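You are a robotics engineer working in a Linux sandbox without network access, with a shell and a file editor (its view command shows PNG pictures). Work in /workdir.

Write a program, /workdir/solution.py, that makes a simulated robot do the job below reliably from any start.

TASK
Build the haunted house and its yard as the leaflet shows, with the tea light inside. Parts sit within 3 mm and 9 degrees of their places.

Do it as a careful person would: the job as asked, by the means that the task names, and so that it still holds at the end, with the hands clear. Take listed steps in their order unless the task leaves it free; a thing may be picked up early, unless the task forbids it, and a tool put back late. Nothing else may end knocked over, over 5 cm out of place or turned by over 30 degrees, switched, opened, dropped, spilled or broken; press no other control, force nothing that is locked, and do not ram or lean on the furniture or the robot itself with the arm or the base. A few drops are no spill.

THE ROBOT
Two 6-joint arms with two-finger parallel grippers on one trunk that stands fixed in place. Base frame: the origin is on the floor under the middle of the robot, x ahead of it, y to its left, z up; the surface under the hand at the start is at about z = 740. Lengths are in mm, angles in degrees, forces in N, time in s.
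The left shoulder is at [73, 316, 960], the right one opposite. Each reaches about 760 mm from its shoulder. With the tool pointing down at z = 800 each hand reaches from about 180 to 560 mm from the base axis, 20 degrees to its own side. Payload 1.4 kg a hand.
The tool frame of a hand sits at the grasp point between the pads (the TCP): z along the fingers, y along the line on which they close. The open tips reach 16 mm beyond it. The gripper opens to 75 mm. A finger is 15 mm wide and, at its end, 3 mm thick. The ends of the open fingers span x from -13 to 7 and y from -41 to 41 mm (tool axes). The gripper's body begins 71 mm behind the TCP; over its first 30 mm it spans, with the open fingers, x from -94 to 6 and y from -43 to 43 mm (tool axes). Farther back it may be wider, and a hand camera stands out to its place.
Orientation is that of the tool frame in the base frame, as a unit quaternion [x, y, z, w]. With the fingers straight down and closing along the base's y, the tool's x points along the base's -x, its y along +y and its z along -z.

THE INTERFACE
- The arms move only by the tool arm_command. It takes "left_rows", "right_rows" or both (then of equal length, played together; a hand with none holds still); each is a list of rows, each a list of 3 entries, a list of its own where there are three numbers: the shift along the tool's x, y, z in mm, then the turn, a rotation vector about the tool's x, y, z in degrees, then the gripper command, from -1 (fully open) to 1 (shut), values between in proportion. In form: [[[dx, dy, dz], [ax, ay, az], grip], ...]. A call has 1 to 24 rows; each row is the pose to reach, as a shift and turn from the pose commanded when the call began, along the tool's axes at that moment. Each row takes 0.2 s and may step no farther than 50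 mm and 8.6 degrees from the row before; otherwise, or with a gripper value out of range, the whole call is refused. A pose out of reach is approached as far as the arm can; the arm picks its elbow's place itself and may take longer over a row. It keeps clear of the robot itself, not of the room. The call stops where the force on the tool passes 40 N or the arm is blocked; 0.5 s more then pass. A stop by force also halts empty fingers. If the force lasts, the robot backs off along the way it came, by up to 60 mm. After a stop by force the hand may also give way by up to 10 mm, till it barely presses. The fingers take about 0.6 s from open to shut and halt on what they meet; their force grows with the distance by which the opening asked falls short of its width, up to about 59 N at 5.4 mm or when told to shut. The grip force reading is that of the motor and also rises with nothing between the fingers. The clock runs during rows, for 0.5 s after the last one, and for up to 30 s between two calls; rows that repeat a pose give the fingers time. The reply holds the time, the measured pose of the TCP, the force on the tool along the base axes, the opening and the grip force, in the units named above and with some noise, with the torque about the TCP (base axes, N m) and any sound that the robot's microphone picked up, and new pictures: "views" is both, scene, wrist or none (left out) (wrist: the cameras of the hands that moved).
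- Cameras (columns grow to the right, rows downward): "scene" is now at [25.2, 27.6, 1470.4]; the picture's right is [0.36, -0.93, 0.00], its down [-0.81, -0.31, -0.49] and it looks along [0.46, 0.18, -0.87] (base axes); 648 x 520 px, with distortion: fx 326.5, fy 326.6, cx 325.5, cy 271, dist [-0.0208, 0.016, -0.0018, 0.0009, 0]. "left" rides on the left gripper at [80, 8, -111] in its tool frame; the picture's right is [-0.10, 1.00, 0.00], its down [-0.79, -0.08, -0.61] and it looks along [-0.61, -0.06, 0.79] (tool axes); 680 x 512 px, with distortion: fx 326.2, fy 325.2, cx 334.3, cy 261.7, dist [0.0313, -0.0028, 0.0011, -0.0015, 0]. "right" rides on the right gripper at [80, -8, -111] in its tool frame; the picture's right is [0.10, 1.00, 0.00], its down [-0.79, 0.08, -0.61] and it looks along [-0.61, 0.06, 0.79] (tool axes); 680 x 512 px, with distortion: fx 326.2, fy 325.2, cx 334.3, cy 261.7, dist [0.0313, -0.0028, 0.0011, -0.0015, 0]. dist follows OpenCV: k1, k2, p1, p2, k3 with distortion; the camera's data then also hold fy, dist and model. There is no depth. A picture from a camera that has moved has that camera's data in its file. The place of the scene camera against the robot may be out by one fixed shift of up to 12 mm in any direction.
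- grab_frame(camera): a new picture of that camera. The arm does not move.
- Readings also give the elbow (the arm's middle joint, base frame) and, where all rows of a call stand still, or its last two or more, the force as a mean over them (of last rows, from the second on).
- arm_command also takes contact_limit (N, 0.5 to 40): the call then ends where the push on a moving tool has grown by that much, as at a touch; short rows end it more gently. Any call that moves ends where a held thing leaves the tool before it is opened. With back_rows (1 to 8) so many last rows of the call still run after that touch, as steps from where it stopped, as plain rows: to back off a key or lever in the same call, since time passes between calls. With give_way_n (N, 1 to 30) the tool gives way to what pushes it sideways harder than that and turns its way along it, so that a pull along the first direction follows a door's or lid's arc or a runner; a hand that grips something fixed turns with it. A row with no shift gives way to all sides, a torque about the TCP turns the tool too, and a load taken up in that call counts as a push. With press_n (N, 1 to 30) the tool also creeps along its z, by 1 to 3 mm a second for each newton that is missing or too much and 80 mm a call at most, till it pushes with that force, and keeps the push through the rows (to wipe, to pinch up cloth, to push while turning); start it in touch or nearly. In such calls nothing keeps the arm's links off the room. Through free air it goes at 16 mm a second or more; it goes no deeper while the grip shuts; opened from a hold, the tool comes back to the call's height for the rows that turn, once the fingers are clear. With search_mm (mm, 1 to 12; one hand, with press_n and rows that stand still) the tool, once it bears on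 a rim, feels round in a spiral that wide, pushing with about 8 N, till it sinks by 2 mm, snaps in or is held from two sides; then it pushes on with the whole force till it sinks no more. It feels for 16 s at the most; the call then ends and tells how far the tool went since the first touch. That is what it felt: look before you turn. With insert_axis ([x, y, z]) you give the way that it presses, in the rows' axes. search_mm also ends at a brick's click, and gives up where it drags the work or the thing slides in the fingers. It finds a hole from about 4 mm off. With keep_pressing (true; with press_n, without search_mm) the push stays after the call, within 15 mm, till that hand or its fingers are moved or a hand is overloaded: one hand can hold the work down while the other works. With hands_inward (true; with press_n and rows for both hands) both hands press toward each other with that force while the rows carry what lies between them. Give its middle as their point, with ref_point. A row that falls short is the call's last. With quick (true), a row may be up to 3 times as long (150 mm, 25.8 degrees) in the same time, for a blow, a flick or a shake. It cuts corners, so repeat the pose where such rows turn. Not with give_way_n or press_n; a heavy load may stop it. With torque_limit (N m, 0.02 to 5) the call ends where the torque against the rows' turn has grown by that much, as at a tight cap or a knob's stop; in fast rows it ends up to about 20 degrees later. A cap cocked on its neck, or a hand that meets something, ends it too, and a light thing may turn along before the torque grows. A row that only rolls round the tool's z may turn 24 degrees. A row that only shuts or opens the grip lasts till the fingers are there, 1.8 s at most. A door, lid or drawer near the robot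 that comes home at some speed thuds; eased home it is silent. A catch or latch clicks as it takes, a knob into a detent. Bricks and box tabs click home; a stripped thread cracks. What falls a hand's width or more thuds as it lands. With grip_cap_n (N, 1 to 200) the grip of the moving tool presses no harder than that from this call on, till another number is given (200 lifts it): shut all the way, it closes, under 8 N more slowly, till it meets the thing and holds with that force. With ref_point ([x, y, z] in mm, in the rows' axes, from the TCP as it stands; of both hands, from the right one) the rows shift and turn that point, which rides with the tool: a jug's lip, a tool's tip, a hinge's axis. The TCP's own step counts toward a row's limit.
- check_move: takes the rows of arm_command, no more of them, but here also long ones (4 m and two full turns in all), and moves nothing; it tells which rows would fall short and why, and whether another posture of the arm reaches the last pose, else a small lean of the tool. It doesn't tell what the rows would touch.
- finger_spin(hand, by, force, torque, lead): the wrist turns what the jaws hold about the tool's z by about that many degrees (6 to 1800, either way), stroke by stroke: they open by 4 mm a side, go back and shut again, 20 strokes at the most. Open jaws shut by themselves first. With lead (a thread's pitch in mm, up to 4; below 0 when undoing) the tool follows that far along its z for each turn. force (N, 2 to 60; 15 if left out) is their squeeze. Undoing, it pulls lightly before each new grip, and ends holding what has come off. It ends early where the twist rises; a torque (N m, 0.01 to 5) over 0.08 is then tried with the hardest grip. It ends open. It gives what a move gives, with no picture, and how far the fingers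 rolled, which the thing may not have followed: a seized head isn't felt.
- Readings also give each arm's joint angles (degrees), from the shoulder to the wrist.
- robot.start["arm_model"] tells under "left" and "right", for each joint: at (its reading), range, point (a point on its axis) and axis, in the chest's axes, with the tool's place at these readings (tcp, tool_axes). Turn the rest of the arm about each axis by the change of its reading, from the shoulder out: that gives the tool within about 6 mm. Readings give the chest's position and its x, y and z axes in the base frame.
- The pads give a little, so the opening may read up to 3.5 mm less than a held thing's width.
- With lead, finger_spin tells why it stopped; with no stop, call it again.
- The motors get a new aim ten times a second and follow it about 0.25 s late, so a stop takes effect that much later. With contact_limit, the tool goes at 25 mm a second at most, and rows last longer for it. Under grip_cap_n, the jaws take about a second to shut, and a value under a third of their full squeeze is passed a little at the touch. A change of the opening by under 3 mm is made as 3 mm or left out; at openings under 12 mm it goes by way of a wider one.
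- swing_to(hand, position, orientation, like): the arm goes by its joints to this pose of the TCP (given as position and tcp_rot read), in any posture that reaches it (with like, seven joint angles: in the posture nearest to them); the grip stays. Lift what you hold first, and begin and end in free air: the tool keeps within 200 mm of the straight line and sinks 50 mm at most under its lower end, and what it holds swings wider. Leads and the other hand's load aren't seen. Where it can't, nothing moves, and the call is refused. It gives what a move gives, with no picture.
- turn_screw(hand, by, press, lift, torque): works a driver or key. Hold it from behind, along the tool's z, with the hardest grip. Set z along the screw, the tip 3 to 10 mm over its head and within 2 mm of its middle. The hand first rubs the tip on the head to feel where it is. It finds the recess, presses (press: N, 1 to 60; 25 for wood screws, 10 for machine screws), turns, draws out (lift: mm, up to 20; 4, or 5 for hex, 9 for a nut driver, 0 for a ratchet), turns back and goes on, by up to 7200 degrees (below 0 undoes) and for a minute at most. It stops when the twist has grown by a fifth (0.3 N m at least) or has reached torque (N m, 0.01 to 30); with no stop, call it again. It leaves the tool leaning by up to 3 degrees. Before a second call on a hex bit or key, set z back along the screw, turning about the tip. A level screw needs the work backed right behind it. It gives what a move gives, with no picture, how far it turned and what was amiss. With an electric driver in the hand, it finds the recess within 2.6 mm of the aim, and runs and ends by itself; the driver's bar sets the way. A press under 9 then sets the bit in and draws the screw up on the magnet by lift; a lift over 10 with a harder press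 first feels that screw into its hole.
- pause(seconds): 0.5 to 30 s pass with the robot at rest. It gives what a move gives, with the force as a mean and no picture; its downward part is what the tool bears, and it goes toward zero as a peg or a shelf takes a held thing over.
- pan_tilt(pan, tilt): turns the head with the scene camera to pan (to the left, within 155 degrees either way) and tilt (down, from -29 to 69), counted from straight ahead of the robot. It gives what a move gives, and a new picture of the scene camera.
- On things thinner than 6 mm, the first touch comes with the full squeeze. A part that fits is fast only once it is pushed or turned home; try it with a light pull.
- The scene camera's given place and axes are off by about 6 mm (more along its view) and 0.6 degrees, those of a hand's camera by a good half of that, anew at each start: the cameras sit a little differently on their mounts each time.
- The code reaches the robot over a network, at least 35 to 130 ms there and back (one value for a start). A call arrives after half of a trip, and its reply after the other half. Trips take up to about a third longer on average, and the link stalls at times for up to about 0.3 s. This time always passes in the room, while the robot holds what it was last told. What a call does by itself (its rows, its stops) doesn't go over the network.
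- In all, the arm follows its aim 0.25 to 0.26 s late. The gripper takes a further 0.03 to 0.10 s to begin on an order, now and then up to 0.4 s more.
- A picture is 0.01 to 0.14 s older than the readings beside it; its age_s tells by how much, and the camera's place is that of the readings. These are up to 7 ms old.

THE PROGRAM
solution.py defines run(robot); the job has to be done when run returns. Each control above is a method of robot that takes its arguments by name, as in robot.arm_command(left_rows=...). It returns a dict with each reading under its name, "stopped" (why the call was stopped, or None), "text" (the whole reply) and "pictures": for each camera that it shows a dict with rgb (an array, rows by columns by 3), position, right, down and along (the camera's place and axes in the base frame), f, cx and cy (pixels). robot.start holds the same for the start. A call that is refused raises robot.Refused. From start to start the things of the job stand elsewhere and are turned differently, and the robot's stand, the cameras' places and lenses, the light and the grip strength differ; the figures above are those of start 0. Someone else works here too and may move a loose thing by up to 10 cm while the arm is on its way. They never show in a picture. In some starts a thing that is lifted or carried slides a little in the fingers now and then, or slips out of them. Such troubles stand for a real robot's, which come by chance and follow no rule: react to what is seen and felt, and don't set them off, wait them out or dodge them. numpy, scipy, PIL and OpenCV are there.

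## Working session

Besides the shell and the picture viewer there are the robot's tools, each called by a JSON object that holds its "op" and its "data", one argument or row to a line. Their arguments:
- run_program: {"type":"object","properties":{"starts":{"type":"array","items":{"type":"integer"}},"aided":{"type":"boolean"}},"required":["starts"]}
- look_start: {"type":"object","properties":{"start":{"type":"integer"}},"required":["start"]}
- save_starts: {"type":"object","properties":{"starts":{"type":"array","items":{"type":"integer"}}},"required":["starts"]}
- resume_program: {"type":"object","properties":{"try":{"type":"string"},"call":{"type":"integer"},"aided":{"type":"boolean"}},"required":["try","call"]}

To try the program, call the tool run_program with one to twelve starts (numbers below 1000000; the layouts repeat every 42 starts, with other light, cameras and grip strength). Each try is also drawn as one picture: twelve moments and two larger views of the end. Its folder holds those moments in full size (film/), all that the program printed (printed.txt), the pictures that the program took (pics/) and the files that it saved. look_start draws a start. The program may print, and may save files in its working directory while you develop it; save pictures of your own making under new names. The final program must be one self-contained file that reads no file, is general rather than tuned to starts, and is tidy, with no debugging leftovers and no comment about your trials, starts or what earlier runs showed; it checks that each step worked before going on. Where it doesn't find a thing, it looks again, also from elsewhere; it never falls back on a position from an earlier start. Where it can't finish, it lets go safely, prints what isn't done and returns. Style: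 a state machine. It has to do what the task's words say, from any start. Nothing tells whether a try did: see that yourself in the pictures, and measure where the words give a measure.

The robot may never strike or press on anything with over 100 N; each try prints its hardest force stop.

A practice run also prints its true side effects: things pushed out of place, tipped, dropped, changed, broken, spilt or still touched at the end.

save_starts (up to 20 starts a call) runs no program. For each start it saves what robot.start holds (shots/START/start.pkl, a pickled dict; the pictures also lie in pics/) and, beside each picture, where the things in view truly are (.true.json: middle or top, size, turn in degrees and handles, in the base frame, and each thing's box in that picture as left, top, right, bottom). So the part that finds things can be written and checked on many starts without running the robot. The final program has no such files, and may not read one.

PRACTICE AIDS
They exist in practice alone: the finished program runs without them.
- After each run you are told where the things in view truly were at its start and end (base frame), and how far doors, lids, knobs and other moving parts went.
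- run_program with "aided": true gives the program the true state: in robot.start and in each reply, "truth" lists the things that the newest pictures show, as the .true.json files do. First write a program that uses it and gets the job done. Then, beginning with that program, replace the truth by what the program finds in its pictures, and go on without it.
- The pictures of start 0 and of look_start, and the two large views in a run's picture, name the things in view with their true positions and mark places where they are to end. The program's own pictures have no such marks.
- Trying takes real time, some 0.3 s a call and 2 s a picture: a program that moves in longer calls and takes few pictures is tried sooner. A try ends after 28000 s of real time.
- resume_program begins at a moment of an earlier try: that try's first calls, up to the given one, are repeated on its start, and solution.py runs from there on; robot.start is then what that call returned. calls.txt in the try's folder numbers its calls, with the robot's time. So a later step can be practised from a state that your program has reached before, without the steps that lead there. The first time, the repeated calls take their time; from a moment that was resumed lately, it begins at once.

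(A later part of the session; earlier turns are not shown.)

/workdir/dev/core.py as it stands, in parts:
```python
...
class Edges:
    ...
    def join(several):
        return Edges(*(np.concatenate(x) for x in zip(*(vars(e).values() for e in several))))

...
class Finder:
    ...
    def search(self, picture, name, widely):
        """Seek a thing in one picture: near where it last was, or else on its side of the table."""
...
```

{"op": "run_program", "data": {
  "starts": [126,129,131,136,137,139,140,150,151,153,159,164]
}}

```text
start 126: the program ran to its end; ended at 1136 s after 729 calls; force stops 0; side effects: none; picture: runs/022_start126/film.png
truly, at the start (base frame, mm): yard base middle [504.0, 149.0, 746.0], turned -89.0 degrees; side wall middle [386.0, 512.0, 783.0], turned -90.0 degrees; side wall middle [385.0, 376.0, 783.0], turned -90.0 degrees; window gable middle [545.0, 375.0, 805.0], turned -90.0 degrees; door gable middle [546.0, 511.0, 805.0], turned -90.0 degrees; chimney ridge middle [321.0, 499.0, 775.0], turned -90.0 degrees; bat cutout middle [320.0, 364.0, 765.0], turned -90.0 degrees; forked tree middle [461.0, 503.0, 800.0], turned -90.0 degrees; tall tree middle [460.0, 383.0, 805.0], turned -90.0 degrees; gravestone cutout middle [465.0, -10.0, 768.0], turned -90.0 degrees; gravestone cutout middle [465.0, -145.0, 768.0], turned -90.0 degrees; ghost cutout middle [465.0, -80.0, 777.0], turned -90.0 degrees; yard pumpkin middle [465.0, -213.0, 770.0], turned -90.0 degrees; picket fence middle [535.0, -55.0, 767.0], turned -90.0 degrees; picket fence middle [535.0, -175.0, 767.0], turned -90.0 degrees; roof board middle [310.0, -12.0, 763.0], turned 175.0 degrees
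truly, at the end (base frame, mm): yard base middle [298.0, 284.0, 746.0], turned -11.0 degrees; side wall middle [231.0, 340.0, 783.0], turned -101.0 degrees; side wall middle [313.0, 324.0, 783.0], turned 79.0 degrees; window gable middle [280.0, 373.0, 806.0], turned 169.0 degrees; door gable middle [264.0, 291.0, 806.0], turned 169.0 degrees; chimney ridge middle [270.0, 323.0, 875.0], turned 79.0 degrees; bat cutout middle [260.0, 272.0, 880.0], turned -9.0 degrees; forked tree middle [381.0, 324.0, 800.0], turned 169.0 degrees; tall tree middle [381.0, 324.0, 813.0], turned 79.0 degrees; gravestone cutout middle [342.0, 258.0, 768.0], turned -11.0 degrees; gravestone cutout middle [378.0, 270.0, 754.0], turned 32.0 degrees; ghost cutout middle [363.0, 167.0, 784.0], turned -12.0 degrees; yard pumpkin middle [298.0, 232.0, 779.0], turned -5.0 degrees; picket fence middle [535.0, -55.0, 767.0], turned -90.0 degrees; picket fence middle [535.0, -175.0, 767.0], turned -90.0 degrees; roof board middle [311.0, 325.0, 848.0], turned -11.0 degrees
279 pick: the left rack is not where it was
880 fit: the base is not where it was
1012 fit: the ghost does not go in
1122 fit: the ghost does not go in
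1136 Not done: ghost, left fence, right fence

start 129: the program ran to its end; ended at 1087 s after 617 calls; force stops 0; side effects: none; picture: runs/022_start129/film.png
truly, at the start (base frame, mm): yard base middle [503.0, 67.0, 746.0], turned -86.0 degrees; side wall middle [435.0, 413.0, 783.0], turned -88.0 degrees; side wall middle [439.0, 277.0, 783.0], turned -88.0 degrees; window gable middle [599.0, 282.0, 805.0], turned -88.0 degrees; door gable middle [595.0, 418.0, 805.0], turned -88.0 degrees; chimney ridge middle [371.0, 398.0, 775.0], turned -88.0 degrees; bat cutout middle [374.0, 264.0, 765.0], turned -88.0 degrees; forked tree middle [511.0, 407.0, 800.0], turned -88.0 degrees; tall tree middle [514.0, 287.0, 805.0], turned -88.0 degrees; gravestone cutout middle [515.0, -104.0, 768.0], turned -86.0 degrees; gravestone cutout middle [523.0, -239.0, 768.0], turned -86.0 degrees; ghost cutout middle [519.0, -174.0, 777.0], turned -86.0 degrees; yard pumpkin middle [528.0, -307.0, 770.0], turned -86.0 degrees; picket fence middle [587.0, -144.0, 767.0], turned -86.0 degrees; picket fence middle [595.0, -264.0, 767.0], turned -86.0 degrees; roof board middle [417.0, -140.0, 763.0], turned -86.0 degrees
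truly, at the end (base frame, mm): yard base middle [502.0, 68.0, 746.0], turned -86.0 degrees; side wall middle [538.0, 148.0, 783.0], turned 4.0 degrees; side wall middle [545.0, 64.0, 783.0], turned 4.0 degrees; window gable middle [583.0, 109.0, 806.0], turned -86.0 degrees; door gable middle [499.0, 103.0, 806.0], turned 94.0 degrees; chimney ridge middle [532.0, 106.0, 875.0], turned 4.0 degrees; bat cutout middle [479.0, 102.0, 880.0], turned -86.0 degrees; forked tree middle [563.0, -1.0, 800.0], turned -86.0 degrees; tall tree middle [563.0, -2.0, 813.0], turned 4.0 degrees; gravestone cutout middle [488.0, 19.0, 768.0], turned -86.0 degrees; gravestone cutout middle [491.0, -25.0, 768.0], turned -86.0 degrees; ghost cutout middle [444.0, 149.0, 777.0], turned -86.0 degrees; yard pumpkin middle [446.0, 42.0, 770.0], turned -86.0 degrees; picket fence middle [401.0, 130.0, 768.0], turned -86.0 degrees; picket fence middle [594.0, -264.0, 767.0], turned -86.0 degrees; roof board middle [544.0, 66.0, 848.0], turned -86.0 degrees
102 pick: the tea light is not where it was
1087 Not done: right fence

start 131: the program ran to its end; ended at 1124 s after 657 calls; force stops 0; side effects: none; picture: runs/022_start131/film.png
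truly, at the start (base frame, mm): yard base middle [450.0, 129.0, 746.0], turned -177.0 degrees; side wall middle [439.0, 464.0, 783.0], turned -88.0 degrees; side wall middle [443.0, 328.0, 783.0], turned -88.0 degrees; window gable middle [603.0, 333.0, 805.0], turned -88.0 degrees; door gable middle [599.0, 469.0, 805.0], turned -88.0 degrees; chimney ridge middle [374.0, 449.0, 775.0], turned -88.0 degrees; bat cutout middle [378.0, 314.0, 765.0], turned -88.0 degrees; forked tree middle [514.0, 459.0, 800.0], turned -88.0 degrees; tall tree middle [518.0, 339.0, 805.0], turned -88.0 degrees; gravestone cutout middle [526.0, -62.0, 768.0], turned -99.0 degrees; gravestone cutout middle [505.0, -195.0, 768.0], turned -99.0 degrees; ghost cutout middle [515.0, -131.0, 777.0], turned -99.0 degrees; yard pumpkin middle [494.0, -263.0, 770.0], turned -99.0 degrees; picket fence middle [588.0, -117.0, 767.0], turned -99.0 degrees; picket fence middle [569.0, -236.0, 767.0], turned -99.0 degrees; roof board middle [422.0, -76.0, 763.0], turned -99.0 degrees
truly, at the end (base frame, mm): yard base middle [399.0, 109.0, 746.0], turned -176.0 degrees; side wall middle [479.0, 72.0, 783.0], turned -86.0 degrees; side wall middle [395.0, 67.0, 783.0], turned -86.0 degrees; window gable middle [440.0, 27.0, 806.0], turned -176.0 degrees; door gable middle [435.0, 111.0, 806.0], turned -176.0 degrees; chimney ridge middle [437.0, 79.0, 875.0], turned -86.0 degrees; bat cutout middle [433.0, 131.0, 880.0], turned -179.0 degrees; forked tree middle [329.0, 49.0, 800.0], turned -176.0 degrees; tall tree middle [329.0, 49.0, 813.0], turned -87.0 degrees; gravestone cutout middle [351.0, 124.0, 768.0], turned -176.0 degrees; gravestone cutout middle [506.0, -195.0, 768.0], turned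 -99.0 degrees; ghost cutout middle [516.0, -131.0, 777.0], turned -99.0 degrees; yard pumpkin middle [495.0, -263.0, 770.0], turned -99.0 degrees; picket fence middle [589.0, -118.0, 767.0], turned -99.0 degrees; picket fence middle [570.0, -236.0, 767.0], turned -99.0 degrees; roof board middle [478.0, 72.0, 848.0], turned 4.0 degrees
478 check: the left roof board does not sit in its place
723 fit: the forked tree does not go in
804 fit: the forked tree does not go in
1124 Not done: right gravestone, pumpkin, ghost, left fence, right fence

start 136: the program ran to its end; ended at 1122 s after 679 calls; force stops 0; side effects: none; picture: runs/022_start136/film.png
truly, at the start (base frame, mm): yard base middle [525.0, 110.0, 746.0], turned -90.0 degrees; side wall middle [420.0, 458.0, 783.0], turned -88.0 degrees; side wall middle [426.0, 322.0, 783.0], turned -88.0 degrees; window gable middle [586.0, 329.0, 805.0], turned -88.0 degrees; door gable middle [580.0, 464.0, 805.0], turned -88.0 degrees; chimney ridge middle [356.0, 442.0, 775.0], turned -88.0 degrees; bat cutout middle [361.0, 308.0, 765.0], turned -88.0 degrees; forked tree middle [496.0, 453.0, 800.0], turned -88.0 degrees; tall tree middle [500.0, 333.0, 805.0], turned -88.0 degrees; gravestone cutout middle [521.0, -70.0, 768.0], turned -90.0 degrees; gravestone cutout middle [521.0, -205.0, 768.0], turned -90.0 degrees; ghost cutout middle [521.0, -140.0, 777.0], turned -90.0 degrees; yard pumpkin middle [521.0, -273.0, 770.0], turned -90.0 degrees; picket fence middle [591.0, -115.0, 767.0], turned -90.0 degrees; picket fence middle [591.0, -235.0, 767.0], turned -90.0 degrees; roof board middle [441.0, -66.0, 763.0], turned -105.0 degrees
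truly, at the end (base frame, mm): yard base middle [405.0, 110.0, 746.0], turned -91.0 degrees; side wall middle [448.0, 186.0, 783.0], turned -1.0 degrees; side wall middle [446.0, 102.0, 783.0], turned -1.0 degrees; window gable middle [489.0, 143.0, 806.0], turned -91.0 degrees; door gable middle [405.0, 145.0, 806.0], turned -91.0 degrees; chimney ridge middle [438.0, 144.0, 875.0], turned -1.0 degrees; bat cutout middle [385.0, 146.0, 880.0], turned -91.0 degrees; forked tree middle [458.0, 35.0, 800.0], turned -91.0 degrees; tall tree middle [458.0, 35.0, 813.0], turned -1.0 degrees; gravestone cutout middle [386.0, 62.0, 768.0], turned -91.0 degrees; gravestone cutout middle [385.0, 18.0, 768.0], turned -91.0 degrees; ghost cutout middle [355.0, 196.0, 777.0], turned -92.0 degrees; yard pumpkin middle [346.0, 89.0, 770.0], turned -91.0 degrees; picket fence middle [310.0, 182.0, 768.0], turned -91.0 degrees; picket fence middle [591.0, -235.0, 767.0], turned -90.0 degrees; roof board middle [447.0, 104.0, 848.0], turned -91.0 degrees
327 pick: no free way for the right arm
327 pick: no free way for the right arm
327 pick: no free way for the right arm
552 fit: the right roof board does not go in
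1122 Not done: right fence

start 137: the program ran to its end; ended at 1078 s after 633 calls; force stops 0; side effects: none; picture: runs/022_start137/film.png
truly, at the start (base frame, mm): yard base middle [500.0, 45.0, 746.0], turned 10.0 degrees; side wall middle [430.0, 403.0, 783.0], turned -90.0 degrees; side wall middle [430.0, 267.0, 783.0], turned -90.0 degrees; window gable middle [590.0, 267.0, 805.0], turned -90.0 degrees; door gable middle [590.0, 403.0, 805.0], turned -90.0 degrees; chimney ridge middle [365.0, 389.0, 775.0], turned -90.0 degrees; bat cutout middle [365.0, 255.0, 765.0], turned -90.0 degrees; forked tree middle [505.0, 395.0, 800.0], turned -90.0 degrees; tall tree middle [505.0, 275.0, 805.0], turned -90.0 degrees; gravestone cutout middle [499.0, -127.0, 768.0], turned -90.0 degrees; gravestone cutout middle [499.0, -262.0, 768.0], turned -90.0 degrees; ghost cutout middle [499.0, -197.0, 777.0], turned -90.0 degrees; yard pumpkin middle [498.0, -330.0, 770.0], turned -90.0 degrees; picket fence middle [569.0, -173.0, 767.0], turned -90.0 degrees; picket fence middle [568.0, -293.0, 767.0], turned -90.0 degrees; roof board middle [396.0, -122.0, 763.0], turned 61.0 degrees
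truly, at the end (base frame, mm): yard base middle [389.0, 46.0, 746.0], turned 20.0 degrees; side wall middle [303.0, 60.0, 783.0], turned 110.0 degrees; side wall middle [382.0, 88.0, 783.0], turned 110.0 degrees; window gable middle [328.0, 113.0, 806.0], turned 20.0 degrees; door gable middle [357.0, 35.0, 806.0], turned -160.0 degrees; chimney ridge middle [346.0, 65.0, 875.0], turned 110.0 degrees; bat cutout middle [364.0, 16.0, 880.0], turned 20.0 degrees; forked tree middle [441.0, 124.0, 800.0], turned 20.0 degrees; tall tree middle [441.0, 123.0, 813.0], turned 110.0 degrees; gravestone cutout middle [441.0, 46.0, 768.0], turned 20.0 degrees; gravestone cutout middle [482.0, 61.0, 768.0], turned 20.0 degrees; ghost cutout middle [499.0, -197.0, 777.0], turned -90.0 degrees; yard pumpkin middle [498.0, -330.0, 770.0], turned -90.0 degrees; picket fence middle [569.0, -173.0, 767.0], turned -90.0 degrees; picket fence middle [568.0, -293.0, 767.0], turned -90.0 degrees; roof board middle [380.0, 87.0, 848.0], turned 20.0 degrees
539 fit: the left roof board does not go in
625 pick: the base is not where it was
639 pick: the base is not where it was
1078 Not done: pumpkin, ghost, left fence, right fence

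start 139: the program ran to its end; ended at 1084 s after 698 calls; force stops 0; side effects: none; picture: runs/022_start139/film.png
truly, at the start (base frame, mm): yard base middle [383.0, 64.0, 746.0], turned -87.0 degrees; side wall middle [314.0, 414.0, 783.0], turned -93.0 degrees; side wall middle [308.0, 278.0, 783.0], turned -93.0 degrees; window gable middle [468.0, 270.0, 805.0], turned -93.0 degrees; door gable middle [474.0, 406.0, 805.0], turned -93.0 degrees; chimney ridge middle [249.0, 403.0, 775.0], turned -93.0 degrees; bat cutout middle [242.0, 269.0, 765.0], turned -93.0 degrees; forked tree middle [389.0, 402.0, 800.0], turned -93.0 degrees; tall tree middle [383.0, 282.0, 805.0], turned -93.0 degrees; gravestone cutout middle [408.0, -109.0, 768.0], turned -91.0 degrees; gravestone cutout middle [405.0, -244.0, 768.0], turned -91.0 degrees; ghost cutout middle [406.0, -179.0, 777.0], turned -91.0 degrees; yard pumpkin middle [403.0, -312.0, 770.0], turned -91.0 degrees; picket fence middle [477.0, -156.0, 767.0], turned -91.0 degrees; picket fence middle [474.0, -276.0, 767.0], turned -91.0 degrees; roof board middle [307.0, -137.0, 763.0], turned -91.0 degrees
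truly, at the end (base frame, mm): yard base middle [383.0, 62.0, 746.0], turned -87.0 degrees; side wall middle [421.0, 141.0, 783.0], turned 3.0 degrees; side wall middle [425.0, 57.0, 783.0], turned 3.0 degrees; window gable middle [465.0, 101.0, 806.0], turned -87.0 degrees; door gable middle [381.0, 97.0, 806.0], turned -87.0 degrees; chimney ridge middle [413.0, 98.0, 875.0], turned 3.0 degrees; bat cutout middle [361.0, 96.0, 880.0], turned -87.0 degrees; forked tree middle [441.0, -10.0, 800.0], turned -87.0 degrees; tall tree middle [441.0, -10.0, 813.0], turned 3.0 degrees; gravestone cutout middle [367.0, 13.0, 768.0], turned -87.0 degrees; gravestone cutout middle [369.0, -31.0, 768.0], turned -87.0 degrees; ghost cutout middle [317.0, 143.0, 782.0], turned -87.0 degrees; yard pumpkin middle [326.0, 36.0, 770.0], turned -87.0 degrees; picket fence middle [476.0, -156.0, 767.0], turned -91.0 degrees; picket fence middle [473.0, -276.0, 767.0], turned -91.0 degrees; roof board middle [420.0, 139.0, 848.0], turned 93.0 degrees
62 pick: the tea light has moved
420 fit: the left roof board does not go in
537 fit: the right roof board does not go in
1070 fit: the ghost does not go in
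1084 Not done: ghost, left fence, right fence

start 140: the program ran to its end; ended at 1108 s after 655 calls; force stops 0; side effects: none; picture: runs/022_start140/film.png
truly, at the start (base frame, mm): yard base middle [586.0, -40.0, 746.0], turned -89.0 degrees; side wall middle [485.0, 299.0, 783.0], turned -88.0 degrees; side wall middle [489.0, 163.0, 783.0], turned -88.0 degrees; window gable middle [649.0, 168.0, 805.0], turned -88.0 degrees; door gable middle [645.0, 304.0, 805.0], turned -88.0 degrees; chimney ridge middle [420.0, 284.0, 775.0], turned -88.0 degrees; bat cutout middle [424.0, 149.0, 765.0], turned -88.0 degrees; forked tree middle [560.0, 294.0, 800.0], turned -88.0 degrees; tall tree middle [564.0, 174.0, 805.0], turned -88.0 degrees; gravestone cutout middle [547.0, -211.0, 768.0], turned -91.0 degrees; gravestone cutout middle [545.0, -346.0, 768.0], turned -91.0 degrees; ghost cutout middle [546.0, -281.0, 777.0], turned -91.0 degrees; yard pumpkin middle [544.0, -414.0, 770.0], turned -91.0 degrees; picket fence middle [616.0, -257.0, 767.0], turned -91.0 degrees; roof board middle [405.0, -195.0, 763.0], turned 154.0 degrees; roof board middle [394.0, -340.0, 763.0], turned 80.0 degrees
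truly, at the end (base frame, mm): yard base middle [472.0, -38.0, 746.0], turned -79.0 degrees; side wall middle [499.0, 46.0, 783.0], turned 11.0 degrees; side wall middle [514.0, -37.0, 783.0], turned 11.0 degrees; window gable middle [548.0, 12.0, 806.0], turned -79.0 degrees; door gable middle [465.0, -3.0, 806.0], turned -79.0 degrees; chimney ridge middle [497.0, 3.0, 875.0], turned 11.0 degrees; bat cutout middle [446.0, -7.0, 880.0], turned -79.0 degrees; forked tree middle [370.0, -167.0, 755.0], turned -6.0 degrees; tall tree middle [526.0, 189.0, 806.0], turned -79.0 degrees; gravestone cutout middle [509.0, -209.0, 768.0], turned -91.0 degrees; gravestone cutout middle [506.0, -344.0, 769.0], turned -90.0 degrees; ghost cutout middle [507.0, -279.0, 777.0], turned -92.0 degrees; yard pumpkin middle [504.0, -412.0, 770.0], turned -91.0 degrees; picket fence middle [578.0, -256.0, 767.0], turned -91.0 degrees; picket fence middle [575.0, -375.0, 767.0], turned -91.0 degrees; roof board middle [392.0, 1.0, 762.0], turned -138.0 degrees
581 pick: the left roof board is not between the fingers
596 pick: the left roof board is not between the fingers
608 pick: the left roof board is not between the fingers
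623 pick: the left roof board is not between the fingers
636 pick: the base is not where it was
665 pick: the left roof board is not between the fingers
681 pick: the left roof board is not between the fingers
697 pick: the left roof board is not between the fingers
838 pick: the forked tree is not between the fingers
854 pick: the forked tree is not between the fingers
871 pick: the forked tree is not between the fingers
985 fit: the forked tree does not go in
1092 fit: the forked tree does not go in
1108 Not done: left roof board, forked tree, tall tree, left gravestone, right gravestone, pumpkin, ghost, left fence, right fence

start 150: the program ran to its end; ended at 1118 s after 696 calls; force stops 0; side effects: none; picture: runs/022_start150/film.png
truly, at the start (base frame, mm): yard base middle [443.0, 115.0, 746.0], turned 178.0 degrees; side wall middle [381.0, 453.0, 783.0], turned -88.0 degrees; side wall middle [386.0, 317.0, 783.0], turned -88.0 degrees; window gable middle [546.0, 323.0, 805.0], turned -88.0 degrees; door gable middle [541.0, 459.0, 805.0], turned -88.0 degrees; chimney ridge middle [316.0, 437.0, 775.0], turned -88.0 degrees; bat cutout middle [321.0, 302.0, 765.0], turned -88.0 degrees; forked tree middle [456.0, 448.0, 800.0], turned -88.0 degrees; tall tree middle [461.0, 328.0, 805.0], turned -88.0 degrees; gravestone cutout middle [470.0, -67.0, 768.0], turned -88.0 degrees; gravestone cutout middle [476.0, -202.0, 768.0], turned -88.0 degrees; ghost cutout middle [473.0, -137.0, 777.0], turned -88.0 degrees; yard pumpkin middle [479.0, -270.0, 770.0], turned -88.0 degrees; picket fence middle [542.0, -109.0, 767.0], turned -88.0 degrees; picket fence middle [547.0, -229.0, 767.0], turned -88.0 degrees; roof board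 middle [362.0, -68.0, 763.0], turned -110.0 degrees
truly, at the end (base frame, mm): yard base middle [426.0, 99.0, 746.0], turned 180.0 degrees; side wall middle [503.0, 56.0, 783.0], turned -90.0 degrees; side wall middle [419.0, 57.0, 783.0], turned -90.0 degrees; window gable middle [461.0, 15.0, 806.0], turned 180.0 degrees; door gable middle [461.0, 99.0, 806.0], turned 180.0 degrees; chimney ridge middle [461.0, 66.0, 875.0], turned -90.0 degrees; bat cutout middle [461.0, 119.0, 880.0], turned 180.0 degrees; forked tree middle [352.0, 44.0, 800.0], turned 180.0 degrees; tall tree middle [352.0, 44.0, 813.0], turned -90.0 degrees; gravestone cutout middle [470.0, -67.0, 768.0], turned -88.0 degrees; gravestone cutout middle [476.0, -202.0, 768.0], turned -88.0 degrees; ghost cutout middle [473.0, -137.0, 777.0], turned -88.0 degrees; yard pumpkin middle [479.0, -270.0, 770.0], turned -88.0 degrees; picket fence middle [542.0, -109.0, 767.0], turned -88.0 degrees; picket fence middle [547.0, -229.0, 767.0], turned -88.0 degrees; roof board middle [421.0, 58.0, 848.0], turned 180.0 degrees
94 arrange: the base is not where it was
570 fit: the right roof board does not go in
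650 fit: the right roof board does not go in
750 fit: the right roof board does not go in
825 fit: the right roof board does not go in
1118 Not done: left gravestone, right gravestone, pumpkin, ghost, left fence, right fence

start 151: the program ran to its end; ended at 1069 s after 662 calls; force stops 0; side effects: none; picture: runs/022_start151/film.png
truly, at the start (base frame, mm): yard base middle [383.0, -49.0, 746.0], turned -5.0 degrees; side wall middle [331.0, 296.0, 783.0], turned -89.0 degrees; side wall middle [333.0, 160.0, 783.0], turned -89.0 degrees; window gable middle [493.0, 163.0, 805.0], turned -89.0 degrees; door gable middle [491.0, 299.0, 805.0], turned -89.0 degrees; chimney ridge middle [266.0, 281.0, 775.0], turned -89.0 degrees; bat cutout middle [268.0, 147.0, 765.0], turned -89.0 degrees; forked tree middle [406.0, 289.0, 800.0], turned -89.0 degrees; tall tree middle [408.0, 169.0, 805.0], turned -89.0 degrees; gravestone cutout middle [418.0, -215.0, 768.0], turned -92.0 degrees; gravestone cutout middle [412.0, -350.0, 768.0], turned -92.0 degrees; ghost cutout middle [415.0, -285.0, 777.0], turned -92.0 degrees; yard pumpkin middle [410.0, -418.0, 770.0], turned -92.0 degrees; picket fence middle [486.0, -263.0, 767.0], turned -92.0 degrees; picket fence middle [481.0, -383.0, 767.0], turned -92.0 degrees; roof board middle [266.0, -210.0, 763.0], turned -56.0 degrees
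truly, at the end (base frame, mm): yard base middle [380.0, -28.0, 746.0], turned 3.0 degrees; side wall middle [301.0, 9.0, 783.0], turned 93.0 degrees; side wall middle [384.0, 14.0, 783.0], turned 93.0 degrees; window gable middle [340.0, 53.0, 806.0], turned 3.0 degrees; door gable middle [345.0, -31.0, 806.0], turned 3.0 degrees; chimney ridge middle [343.0, 2.0, 875.0], turned 93.0 degrees; bat cutout middle [346.0, -50.0, 880.0], turned 3.0 degrees; forked tree middle [450.0, 31.0, 800.0], turned 3.0 degrees; tall tree middle [450.0, 31.0, 813.0], turned -86.0 degrees; gravestone cutout middle [429.0, -43.0, 768.0], turned -177.0 degrees; gravestone cutout middle [473.0, -41.0, 768.0], turned 3.0 degrees; ghost cutout middle [298.0, -85.0, 777.0], turned 3.0 degrees; yard pumpkin middle [406.0, -85.0, 770.0], turned 4.0 degrees; picket fence middle [316.0, -128.0, 768.0], turned 3.0 degrees; picket fence middle [481.0, -383.0, 767.0], turned -92.0 degrees; roof board middle [383.0, 14.0, 848.0], turned 3.0 degrees
495 fit: the left roof board does not go in
1069 Not done: right fence

start 153: the program ran to its end; ended at 1093 s after 643 calls; force stops 0; side effects: none; picture: runs/022_start153/film.png
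truly, at the start (base frame, mm): yard base middle [394.0, 65.0, 746.0], turned -90.0 degrees; side wall middle [280.0, 403.0, 783.0], turned -90.0 degrees; side wall middle [280.0, 267.0, 783.0], turned -90.0 degrees; window gable middle [440.0, 267.0, 805.0], turned -90.0 degrees; door gable middle [440.0, 403.0, 805.0], turned -90.0 degrees; chimney ridge middle [215.0, 390.0, 775.0], turned -90.0 degrees; bat cutout middle [215.0, 255.0, 765.0], turned -90.0 degrees; forked tree middle [355.0, 395.0, 800.0], turned -90.0 degrees; tall tree middle [355.0, 275.0, 805.0], turned -90.0 degrees; gravestone cutout middle [357.0, -104.0, 768.0], turned -85.0 degrees; gravestone cutout middle [368.0, -238.0, 768.0], turned -85.0 degrees; ghost cutout middle [363.0, -173.0, 777.0], turned -85.0 degrees; yard pumpkin middle [374.0, -306.0, 770.0], turned -85.0 degrees; picket fence middle [430.0, -143.0, 767.0], turned -85.0 degrees; picket fence middle [440.0, -262.0, 767.0], turned -85.0 degrees; roof board middle [247.0, -98.0, 763.0], turned -33.0 degrees
truly, at the end (base frame, mm): yard base middle [391.0, 63.0, 746.0], turned -90.0 degrees; side wall middle [434.0, 140.0, 783.0], turned 0.0 degrees; side wall middle [434.0, 56.0, 783.0], turned 0.0 degrees; window gable middle [476.0, 98.0, 806.0], turned -90.0 degrees; door gable middle [392.0, 98.0, 806.0], turned -90.0 degrees; chimney ridge middle [424.0, 98.0, 875.0], turned 0.0 degrees; bat cutout middle [372.0, 98.0, 880.0], turned -92.0 degrees; forked tree middle [446.0, -11.0, 800.0], turned -90.0 degrees; tall tree middle [446.0, -11.0, 813.0], turned 0.0 degrees; gravestone cutout middle [373.0, 15.0, 768.0], turned -90.0 degrees; gravestone cutout middle [373.0, -29.0, 768.0], turned -90.0 degrees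; ghost cutout middle [340.0, 149.0, 777.0], turned -90.0 degrees; yard pumpkin middle [333.0, 41.0, 770.0], turned -90.0 degrees; picket fence middle [296.0, 133.0, 768.0], turned -90.0 degrees; picket fence middle [295.0, -6.0, 768.0], turned -90.0 degrees; roof board middle [434.0, 139.0, 848.0], turned 90.0 degrees
81 calibrate: the left roof board is not where it was
1093 The haunted house and its yard are built.

start 159: the program ran to its end; ended at 1088 s after 630 calls; force stops 0; side effects: none; picture: runs/022_start159/film.png
truly, at the start (base frame, mm): yard base middle [488.0, 5.0, 746.0], turned -91.0 degrees; side wall middle [428.0, 352.0, 783.0], turned -88.0 degrees; side wall middle [433.0, 216.0, 783.0], turned -88.0 degrees; window gable middle [593.0, 223.0, 805.0], turned -88.0 degrees; door gable middle [588.0, 359.0, 805.0], turned -88.0 degrees; chimney ridge middle [364.0, 336.0, 775.0], turned -88.0 degrees; bat cutout middle [369.0, 202.0, 765.0], turned -88.0 degrees; forked tree middle [503.0, 347.0, 800.0], turned -88.0 degrees; tall tree middle [508.0, 227.0, 805.0], turned -88.0 degrees; gravestone cutout middle [524.0, -168.0, 768.0], turned -90.0 degrees; gravestone cutout middle [523.0, -303.0, 768.0], turned -90.0 degrees; ghost cutout middle [524.0, -238.0, 777.0], turned -90.0 degrees; yard pumpkin middle [523.0, -371.0, 770.0], turned -90.0 degrees; picket fence middle [594.0, -213.0, 767.0], turned -90.0 degrees; picket fence middle [593.0, -333.0, 767.0], turned -90.0 degrees; roof board middle [401.0, -176.0, 763.0], turned -96.0 degrees
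truly, at the end (base frame, mm): yard base middle [432.0, 6.0, 746.0], turned -81.0 degrees; side wall middle [461.0, 89.0, 783.0], turned 9.0 degrees; side wall middle [475.0, 6.0, 783.0], turned 9.0 degrees; window gable middle [509.0, 54.0, 806.0], turned -81.0 degrees; door gable middle [426.0, 41.0, 806.0], turned -81.0 degrees; chimney ridge middle [458.0, 46.0, 875.0], turned 9.0 degrees; bat cutout middle [406.0, 38.0, 880.0], turned -81.0 degrees; forked tree middle [377.0, 215.0, 755.0], turned -88.0 degrees; tall tree middle [508.0, 227.0, 805.0], turned -88.0 degrees; gravestone cutout middle [485.0, -166.0, 768.0], turned -90.0 degrees; gravestone cutout middle [484.0, -301.0, 768.0], turned -90.0 degrees; ghost cutout middle [485.0, -236.0, 777.0], turned -90.0 degrees; yard pumpkin middle [484.0, -369.0, 770.0], turned -90.0 degrees; picket fence middle [555.0, -211.0, 767.0], turned -90.0 degrees; picket fence middle [554.0, -331.0, 767.0], turned -90.0 degrees; roof board middle [363.0, -174.0, 763.0], turned -96.0 degrees
399 plan: no way to move the left roof board
399 plan: no way to move the left roof board
399 plan: no way to move the left roof board
399 plan: no way to move the left roof board
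399 plan: no way to move the left roof board
399 plan: no way to move the left roof board
399 plan: no way to move the left roof board
399 plan: no way to move the left roof board
399 plan: no way to move the right roof board
458 plan: no way to move the right roof board
458 plan: no way to move the right roof board
458 plan: no way to move the right roof board
458 plan: no way to move the right roof board
458 plan: no way to move the right roof board
458 plan: no way to move the right roof board
458 plan: no way to move the right roof board
602 fit: the forked tree does not go in
668 fit: the forked tree does not go in
729 fit: the forked tree does not go in
801 fit: the forked tree does not go in
867 fit: the forked tree does not go in
930 fit: the forked tree does not go in
998 fit: the forked tree does not go in
1070 fit: the forked tree does not go in
1088 Not done: left roof board, right roof board, forked tree, tall tree, left gravestone, right gravestone, pumpkin, ghost, left fence, right fence

start 164: the program ran to its end; ended at 1029 s after 592 calls; force stops 0; side effects: none; picture: runs/022_start164/film.png
truly, at the start (base frame, mm): yard base middle [508.0, -2.0, 746.0], turned -89.0 degrees; side wall middle [370.0, 368.0, 783.0], turned -89.0 degrees; side wall middle [373.0, 232.0, 783.0], turned -89.0 degrees; window gable middle [533.0, 236.0, 805.0], turned -89.0 degrees; door gable middle [530.0, 372.0, 805.0], turned -89.0 degrees; chimney ridge middle [305.0, 352.0, 775.0], turned -89.0 degrees; bat cutout middle [309.0, 218.0, 765.0], turned -89.0 degrees; forked tree middle [445.0, 361.0, 800.0], turned -89.0 degrees; tall tree middle [448.0, 242.0, 805.0], turned -89.0 degrees; gravestone cutout middle [465.0,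 -160.0, 768.0], turned -90.0 degrees; gravestone cutout middle [465.0, -295.0, 768.0], turned -90.0 degrees; ghost cutout middle [465.0, -230.0, 777.0], turned -90.0 degrees; yard pumpkin middle [465.0, -363.0, 770.0], turned -90.0 degrees; picket fence middle [535.0, -205.0, 767.0], turned -90.0 degrees; picket fence middle [535.0, -325.0, 767.0], turned -90.0 degrees; roof board middle [365.0, -190.0, 763.0], turned -90.0 degrees
truly, at the end (base frame, mm): yard base middle [387.0, 20.0, 746.0], turned -69.0 degrees; side wall middle [399.0, 107.0, 783.0], turned 21.0 degrees; side wall middle [429.0, 28.0, 783.0], turned 21.0 degrees; window gable middle [453.0, 82.0, 806.0], turned -70.0 degrees; door gable middle [375.0, 53.0, 806.0], turned -70.0 degrees; chimney ridge middle [405.0, 64.0, 875.0], turned 21.0 degrees; bat cutout middle [356.0, 46.0, 880.0], turned -73.0 degrees; forked tree middle [465.0, -30.0, 800.0], turned -69.0 degrees; tall tree middle [465.0, -29.0, 813.0], turned 21.0 degrees; gravestone cutout middle [387.0, -31.0, 768.0], turned -69.0 degrees; gravestone cutout middle [402.0, -72.0, 768.0], turned -69.0 degrees; ghost cutout middle [308.0, 81.0, 777.0], turned -69.0 degrees; yard pumpkin middle [340.0, -21.0, 770.0], turned -70.0 degrees; picket fence middle [273.0, 52.0, 768.0], turned -69.0 degrees; picket fence middle [322.0, -79.0, 768.0], turned -69.0 degrees; roof board middle [400.0, 106.0, 848.0], turned 111.0 degrees
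1029 The haunted house and its yard are built.
```

```bash
cd /workdir/dev; cat gl.py | head -40; cat > ins.py <<'E'
import glob,re,sys
from collections import defaultdict
S=defaultdict(list)
for f in sorted(glob.glob('/workdir/runs/'+sys.argv[1]+'/log.txt')):
    st=f.split('start')[-1].split('/')[0]; cur=None
    for l in open(f):
        m=re.search(r'INSERT (.*) (left|right) (\w+) manner (\S+) (OK|FAIL) (\d+)s',l)
        if m:
            key=(m[1],m[3]); 
            if S[key] and S[key][-1][0]==st and S[key][-1][1][-1]=='x': S[key][-1][1]+='o' if m[5]=='OK' else 'x'
            else: S[key].append([st,'o' if m[5]=='OK' else 'x'])
for k,v in S.items():
    print(f'{k[0]:17s}{k[1]:7s}', f'first {sum(x[1]=="o" for x in v)}/{len(v)}',' '.join(f'{a}:{len(b)}{b[-1]}' for a,b in v if b!='o'))
E
python3 ins.py '022_*'
```

```text
"""gl.py 'NNN_*' [regex] : glances and inserts in short"""
import sys,re,glob
pat=sys.argv[2] if len(sys.argv)>2 else '.'
for run in sorted(glob.glob(f'/workdir/runs/{sys.argv[1]}')):
    line=''
    for l in open(run+'/log.txt'):
        m=re.search(r'#(\d+) +GLANCE (\w+) (.*) aim \[(.*?)\] read \[(.*?)\] seen \[(.*?)\]',l)
        if m: line+=f' |{m[2][0]}'+(f' a({m[4]})' if m[2]=='land' and 'aim' in sys.argv else '')+f' {m[6]}'+(f' r({m[5]})' if 'read' in sys.argv else '')
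        m=re.search(r'#(\d+) +INSERT (.*) (left|right) (\w+) manner (\S+) (\w+) (\d+)s',l)
        if m:
            if re.search(pat,m[2]): print(f'{run.split("start")[-1]:>2}#{m[1]} {m[2]} {m[3][0]}{m[5]} {m[6]} {m[7]}s{line}')
            line=''
tea light        recess  first 12/12 
left wall        slot    first 12/12 
right wall       slot    first 12/12 
window gable     lap     first 12/12 
door gable       lap     first 12/12 
ridge            lap     first 12/12 
left roof board  pegs    first 5/10 136:2o 137:6o 139:4o 151:5o 164:2o
right roof board pegs    first 6/11 136:6o 137:2o 139:4o 140:3o 150:15o
bat              lap     first 12/12 
forked tree      slot    first 13/17 131:7o 140:6x 153:3o 159:24x
tall tree        lap     first 9/10 131:3o
left gravestone  slot    first 8/10 136:3o 151:2o
right gravestone slot    first 9/9 
pumpkin          slot    first 12/12 
ghost            slot    first 6/10 126:6x 139:3x 151:3o 153:2o
tea light        flat    first 1/1 
window gable     slot    first 1/1 
left roof board  flat    first 4/4 
left fence       slot    first 4/5 136:2o
right roof board flat    first 5/5 
right fence      slot    first 1/2 164:2o
```

```bash
cd /workdir/dev; python3 gl.py '022_*' 'roof' | grep -v ' [lr]0 ' | cut -c1-230
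```

```text
126#242 left roof board l1 OK 15s |l 3.4 -2.2 0.4 |l 1.0 -2.0 -0.1 |p -0.2 0.4 -6.3
126#282 right roof board r-1 OK 28s |l 2.5 -2.1 1.0 |l 1.2 -1.2 1.2 |l -0.2 -0.5 0.4 |p -0.8 0.2 -5.7
129#314 left roof board l1 OK 17s |l 2.0 -2.7 0.3 |l -0.2 -2.3 0.0 |p -0.8 -0.3 -5.9
129#347 right roof board r-1 OK 21s |l 2.4 -3.7 0.6 |l 0.5 -1.6 0.4 |p -0.5 -0.1 -5.7
131#267 left roof board l1 OK 12s |l 1.2 -3.3 0.2 |p -1.0 0.3 -5.9
131#311 right roof board r1 OK 26s |l -3.9 -4.9 0.2 |l -1.4 -3.9 0.1 |l -1.3 -3.0 -0.3 |p -1.6 -0.7 -6.0
136#242 left roof board l-1 FAIL 19s |l 2.7 -2.6 0.2 |l 2.0 -1.5 0.4 |l 2.1 -1.9 0.5 |l 1.7 -1.6 0.4
136#255 left roof board l-1 OK 11s |l -0.7 -0.4 -1.4 |p -0.1 0.3 -6.2
136#291 right roof board r-1 FAIL 23s |l 3.9 -3.4 0.6 |l -0.3 -1.3 0.4 |h -0.3 -0.3 0.8 |h -0.6 0.8 -2.2
136#305 right roof board r-1 FAIL 15s |l 1.2 -2.5 1.0 |h 0.7 -2.4 0.9 |h 1.7 -2.6 1.7
136#322 right roof board r-1 FAIL 18s |l 1.0 -1.2 1.0 |h 0.5 -1.0 0.9 |h 1.3 -1.5 0.9
136#347 right roof board r-1 FAIL 21s |l 4.1 -2.7 1.1 |l -0.9 -1.1 0.4 |h -1.8 -0.2 0.2 |h -0.2 -1.4 0.4
136#364 right roof board r-1 FAIL 16s |l -0.1 -1.4 0.2 |h -0.2 -0.8 0.8 |h 1.1 -2.0 1.7
136#379 right roof board r-1 OK 14s |l 0.3 -1.2 0.7 |p -0.6 0.0 -5.6
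137#261 left roof board r1 FAIL 22s |l 1.7 -4.6 -0.4 |l 0.5 -3.7 -0.5 |h 0.6 -0.9 0.9 |h 1.0 -1.9 1.2
137#276 left roof board r1 FAIL 15s |l 2.3 -1.2 -2.1 |h 2.8 -1.4 -0.5 |h 7.2 -6.2 -0.3
137#297 left roof board r1 FAIL 19s |l 3.0 -1.1 -1.9 |l 1.6 -3.8 -2.0 |h 1.2 -1.5 0.6 |h 8.1 -6.3 -0.2
137#314 left roof board r-1 FAIL 14s |l 0.5 -1.7 0.1 |h 0.8 -1.5 0.7 |h 1.3 -2.3 1.0
137#334 left roof board r-1 FAIL 18s |l 2.5 -1.3 0.9 |l 1.2 -3.1 0.2 |h 1.1 -2.6 0.9 |h 1.5 -3.8 1.0
137#347 left roof board r-1 OK 11s |l -0.1 -1.2 0.0 |p -0.4 -0.1 -6.1
137#429 right roof board l1 FAIL 28s |l 4.3 -2.2 0.7 |l 2.8 -2.0 0.6 |l 1.6 -2.1 0.0 |l 2.9 -2.2 0.5
137#444 right roof board l1 OK 15s |l 1.2 -1.2 -0.2 |p -0.2 0.0 -5.7
139#215 left roof board l-1 FAIL 12s |l 1.0 -3.6 -0.3 |h 1.1 -3.5 0.2 |h 1.4 -5.2 0.7
139#242 left roof board l-1 FAIL 24s |l 3.4 -2.4 0.4 |l 1.4 -2.4 0.3 |l -0.1 -3.9 -0.3 |h 0.3 -3.6 0.1 |h 1.6 -5.2 0.6
139#259 left roof board l-1 FAIL 15s |l 0.9 -2.3 -0.3 |h 0.8 -1.9 -0.0 |h 1.4 -3.0 0.8
139#283 left roof board l1 OK 18s |l 2.2 -2.9 0.1 |l 2.0 -1.8 0.2 |l 0.5 -2.0 -0.2 |p -0.7 0.4 -6.3
139#317 right roof board r1 FAIL 20s |l -0.3 -4.0 0.0 |l 1.0 -2.8 0.0 |h 1.1 -2.4 0.8 |h 3.9 -6.3 1.3
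139#337 right roof board r1 FAIL 18s |l 2.0 -2.4 0.7 |l 1.1 -3.8 0.2 |h 1.2 -3.5 0.9 |h 3.1 -6.9 1.3
139#354 right roof board r1 FAIL 15s |l -0.0 -2.5 0.1 |h 0.6 -1.5 0.8 |h 1.7 -4.8 1.1
139#382 right roof board r-1 OK 23s |l 1.9 -2.4 0.7 |l 2.0 -2.5 0.6 |l 1.6 -2.0 0.8 |l -0.0 0.3 -2.5 |p -0.4 0.0 -5.5
140#381 right roof board r-1 FAIL 14s |l 1.0 -2.6 0.3 |h 1.6 -0.1 0.9 |h 2.2 -0.7 0.6
140#398 right roof board r-1 FAIL 17s |l 1.1 -1.4 0.4 |h 1.3 0.1 1.1 |h 2.2 -0.6 0.8
140#411 right roof board r-1 OK 12s |l -0.1 -1.5 -0.1 |p -0.7 0.8 -5.4
150#249 left roof board l1 OK 9s |l 0.8 -2.7 -0.0 |p -0.9 0.5 -5.7
150#276 right roof board l1 FAIL 13s |l 1.2 -3.5 -0.2 |h 1.0 -3.1 0.6 |h 1.0 -3.9 1.0
150#293 right roof board l1 FAIL 17s |l 1.1 -2.7 0.1 |h 1.3 -2.0 0.6 |h 1.1 -2.9 1.1
150#308 right roof board l1 FAIL 14s |l 1.1 -2.8 -0.1 |h 1.3 -2.4 0.7 |h 1.6 -3.9 1.0
150#331 right roof board l-1 FAIL 17s |l 3.0 -1.7 0.7 |l 1.2 -1.3 0.4 |h 1.8 -1.2 0.3 |h 2.1 -1.5 0.4
150#361 right roof board l-1 FAIL 27s |l 1.7 -2.6 0.1 |l -0.2 -0.2 -0.3 |l 0.5 -1.5 -0.4 |h 0.6 -1.5 0.8 |h 1.4 -1.4 0.6
150#377 right roof board l-1 FAIL 15s |l 0.4 -2.0 0.1 |h 1.5 -2.1 0.5 |h 2.4 -2.6 0.7
150#417 right roof board l1 FAIL 14s |l 0.9 -3.3 0.1 |h 1.1 -2.7 0.7 |h 1.0 -3.3 0.9
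150#434 right roof board l1 FAIL 15s |l 0.4 -3.2 0.0 |h 0.8 -2.7 0.6 |h 0.6 -3.5 0.9
150#450 right roof board l1 FAIL 14s |l 0.1 -2.6 0.2 |h 0.7 -1.8 0.7 |h 0.6 -2.9 1.0
150#482 right roof board l-1 FAIL 26s |l 3.9 -1.2 0.7 |l 1.4 -2.1 0.5 |l 1.1 -3.1 0.1 |h 0.8 -2.8 0.9 |h 1.6 -3.2 0.8
150#496 right roof board l-1 FAIL 13s |l -0.0 -2.3 -0.0 |h 0.4 -2.2 0.7 |h 1.7 -1.9 0.9
150#513 right roof board l-1 FAIL 15s |l 0.2 -1.3 -0.1 |h 0.1 -1.1 0.7 |h 1.1 -1.6 0.9
150#572 right roof board r1 FAIL 32s |l 2.3 -1.5 0.4 |l 2.4 -2.0 0.5 |l 1.9 -2.8 0.2 |l 1.1 -2.3 0.3 |h 0.3 -1.8 0.7 |h 1.4 -2.8 1.0
150#589 right roof board r1 FAIL 16s |l 1.0 -1.7 0.3 |h 0.6 -1.5 0.7 |h 2.2 -2.6 0.9
150#618 right roof board r1 OK 26s |l 1.8 -2.8 0.1 |l 1.8 -3.2 0.0 |l -0.1 -1.4 -0.3 |p -0.3 -0.0 -5.7
151#260 left roof board r1 FAIL 18s |l 0.7 -3.2 0.1 |h 0.9 -3.0 0.5 |h 0.9 -3.3 0.6
151#276 left roof board r1 FAIL 14s |l 1.3 -3.2 0.2 |h 1.7 -3.1 0.6 |h 2.3 -3.7 0.7
151#290 left roof board r1 FAIL 12s |l 0.5 -1.4 0.0 |h 0.3 -0.5 0.5 |h 0.8 -1.2 0.5
151#316 left roof board r-1 FAIL 20s |l 1.7 -3.2 0.1 |l 2.8 -2.4 0.3 |l 1.1 -3.3 -0.3 |h 1.2 -3.2 -0.1 |h 1.4 -3.8 0.0
151#331 left roof board r-1 OK 12s |l -0.6 -1.1 -0.6 |p -0.3 0.0 -6.2
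151#363 right roof board r-1 OK 18s |l 2.7 -2.4 0.4 |l 0.8 -2.6 -0.1 |p -0.6 0.4 -5.6
153#256 left roof board l1 OK 23s |l 1.5 -2.2 0.7 |l 1.4 -2.0 0.7 |l -1.1 -0.8 -1.3 |p -0.5 0.0 -6.1
153#285 right roof board r-1 OK 16s |l 3.1 -1.7 0.7 |l 0.0 -2.0 0.1 |p -0.1 0.3 -5.9
164#241 left roof board l1 FAIL 16s |l -0.2 -1.8 -0.5 |h -0.3 -1.8 0.3 |h 1.1 -3.0 0.5
164#255 left roof board l1 OK 12s |l -0.1 -0.7 -2.2 |p -0.4 -0.5 -6.2
164#281 right roof board r-1 OK 12s |l 0.4 -2.8 -0.3 |p -0.7 -0.6 -6.0
```

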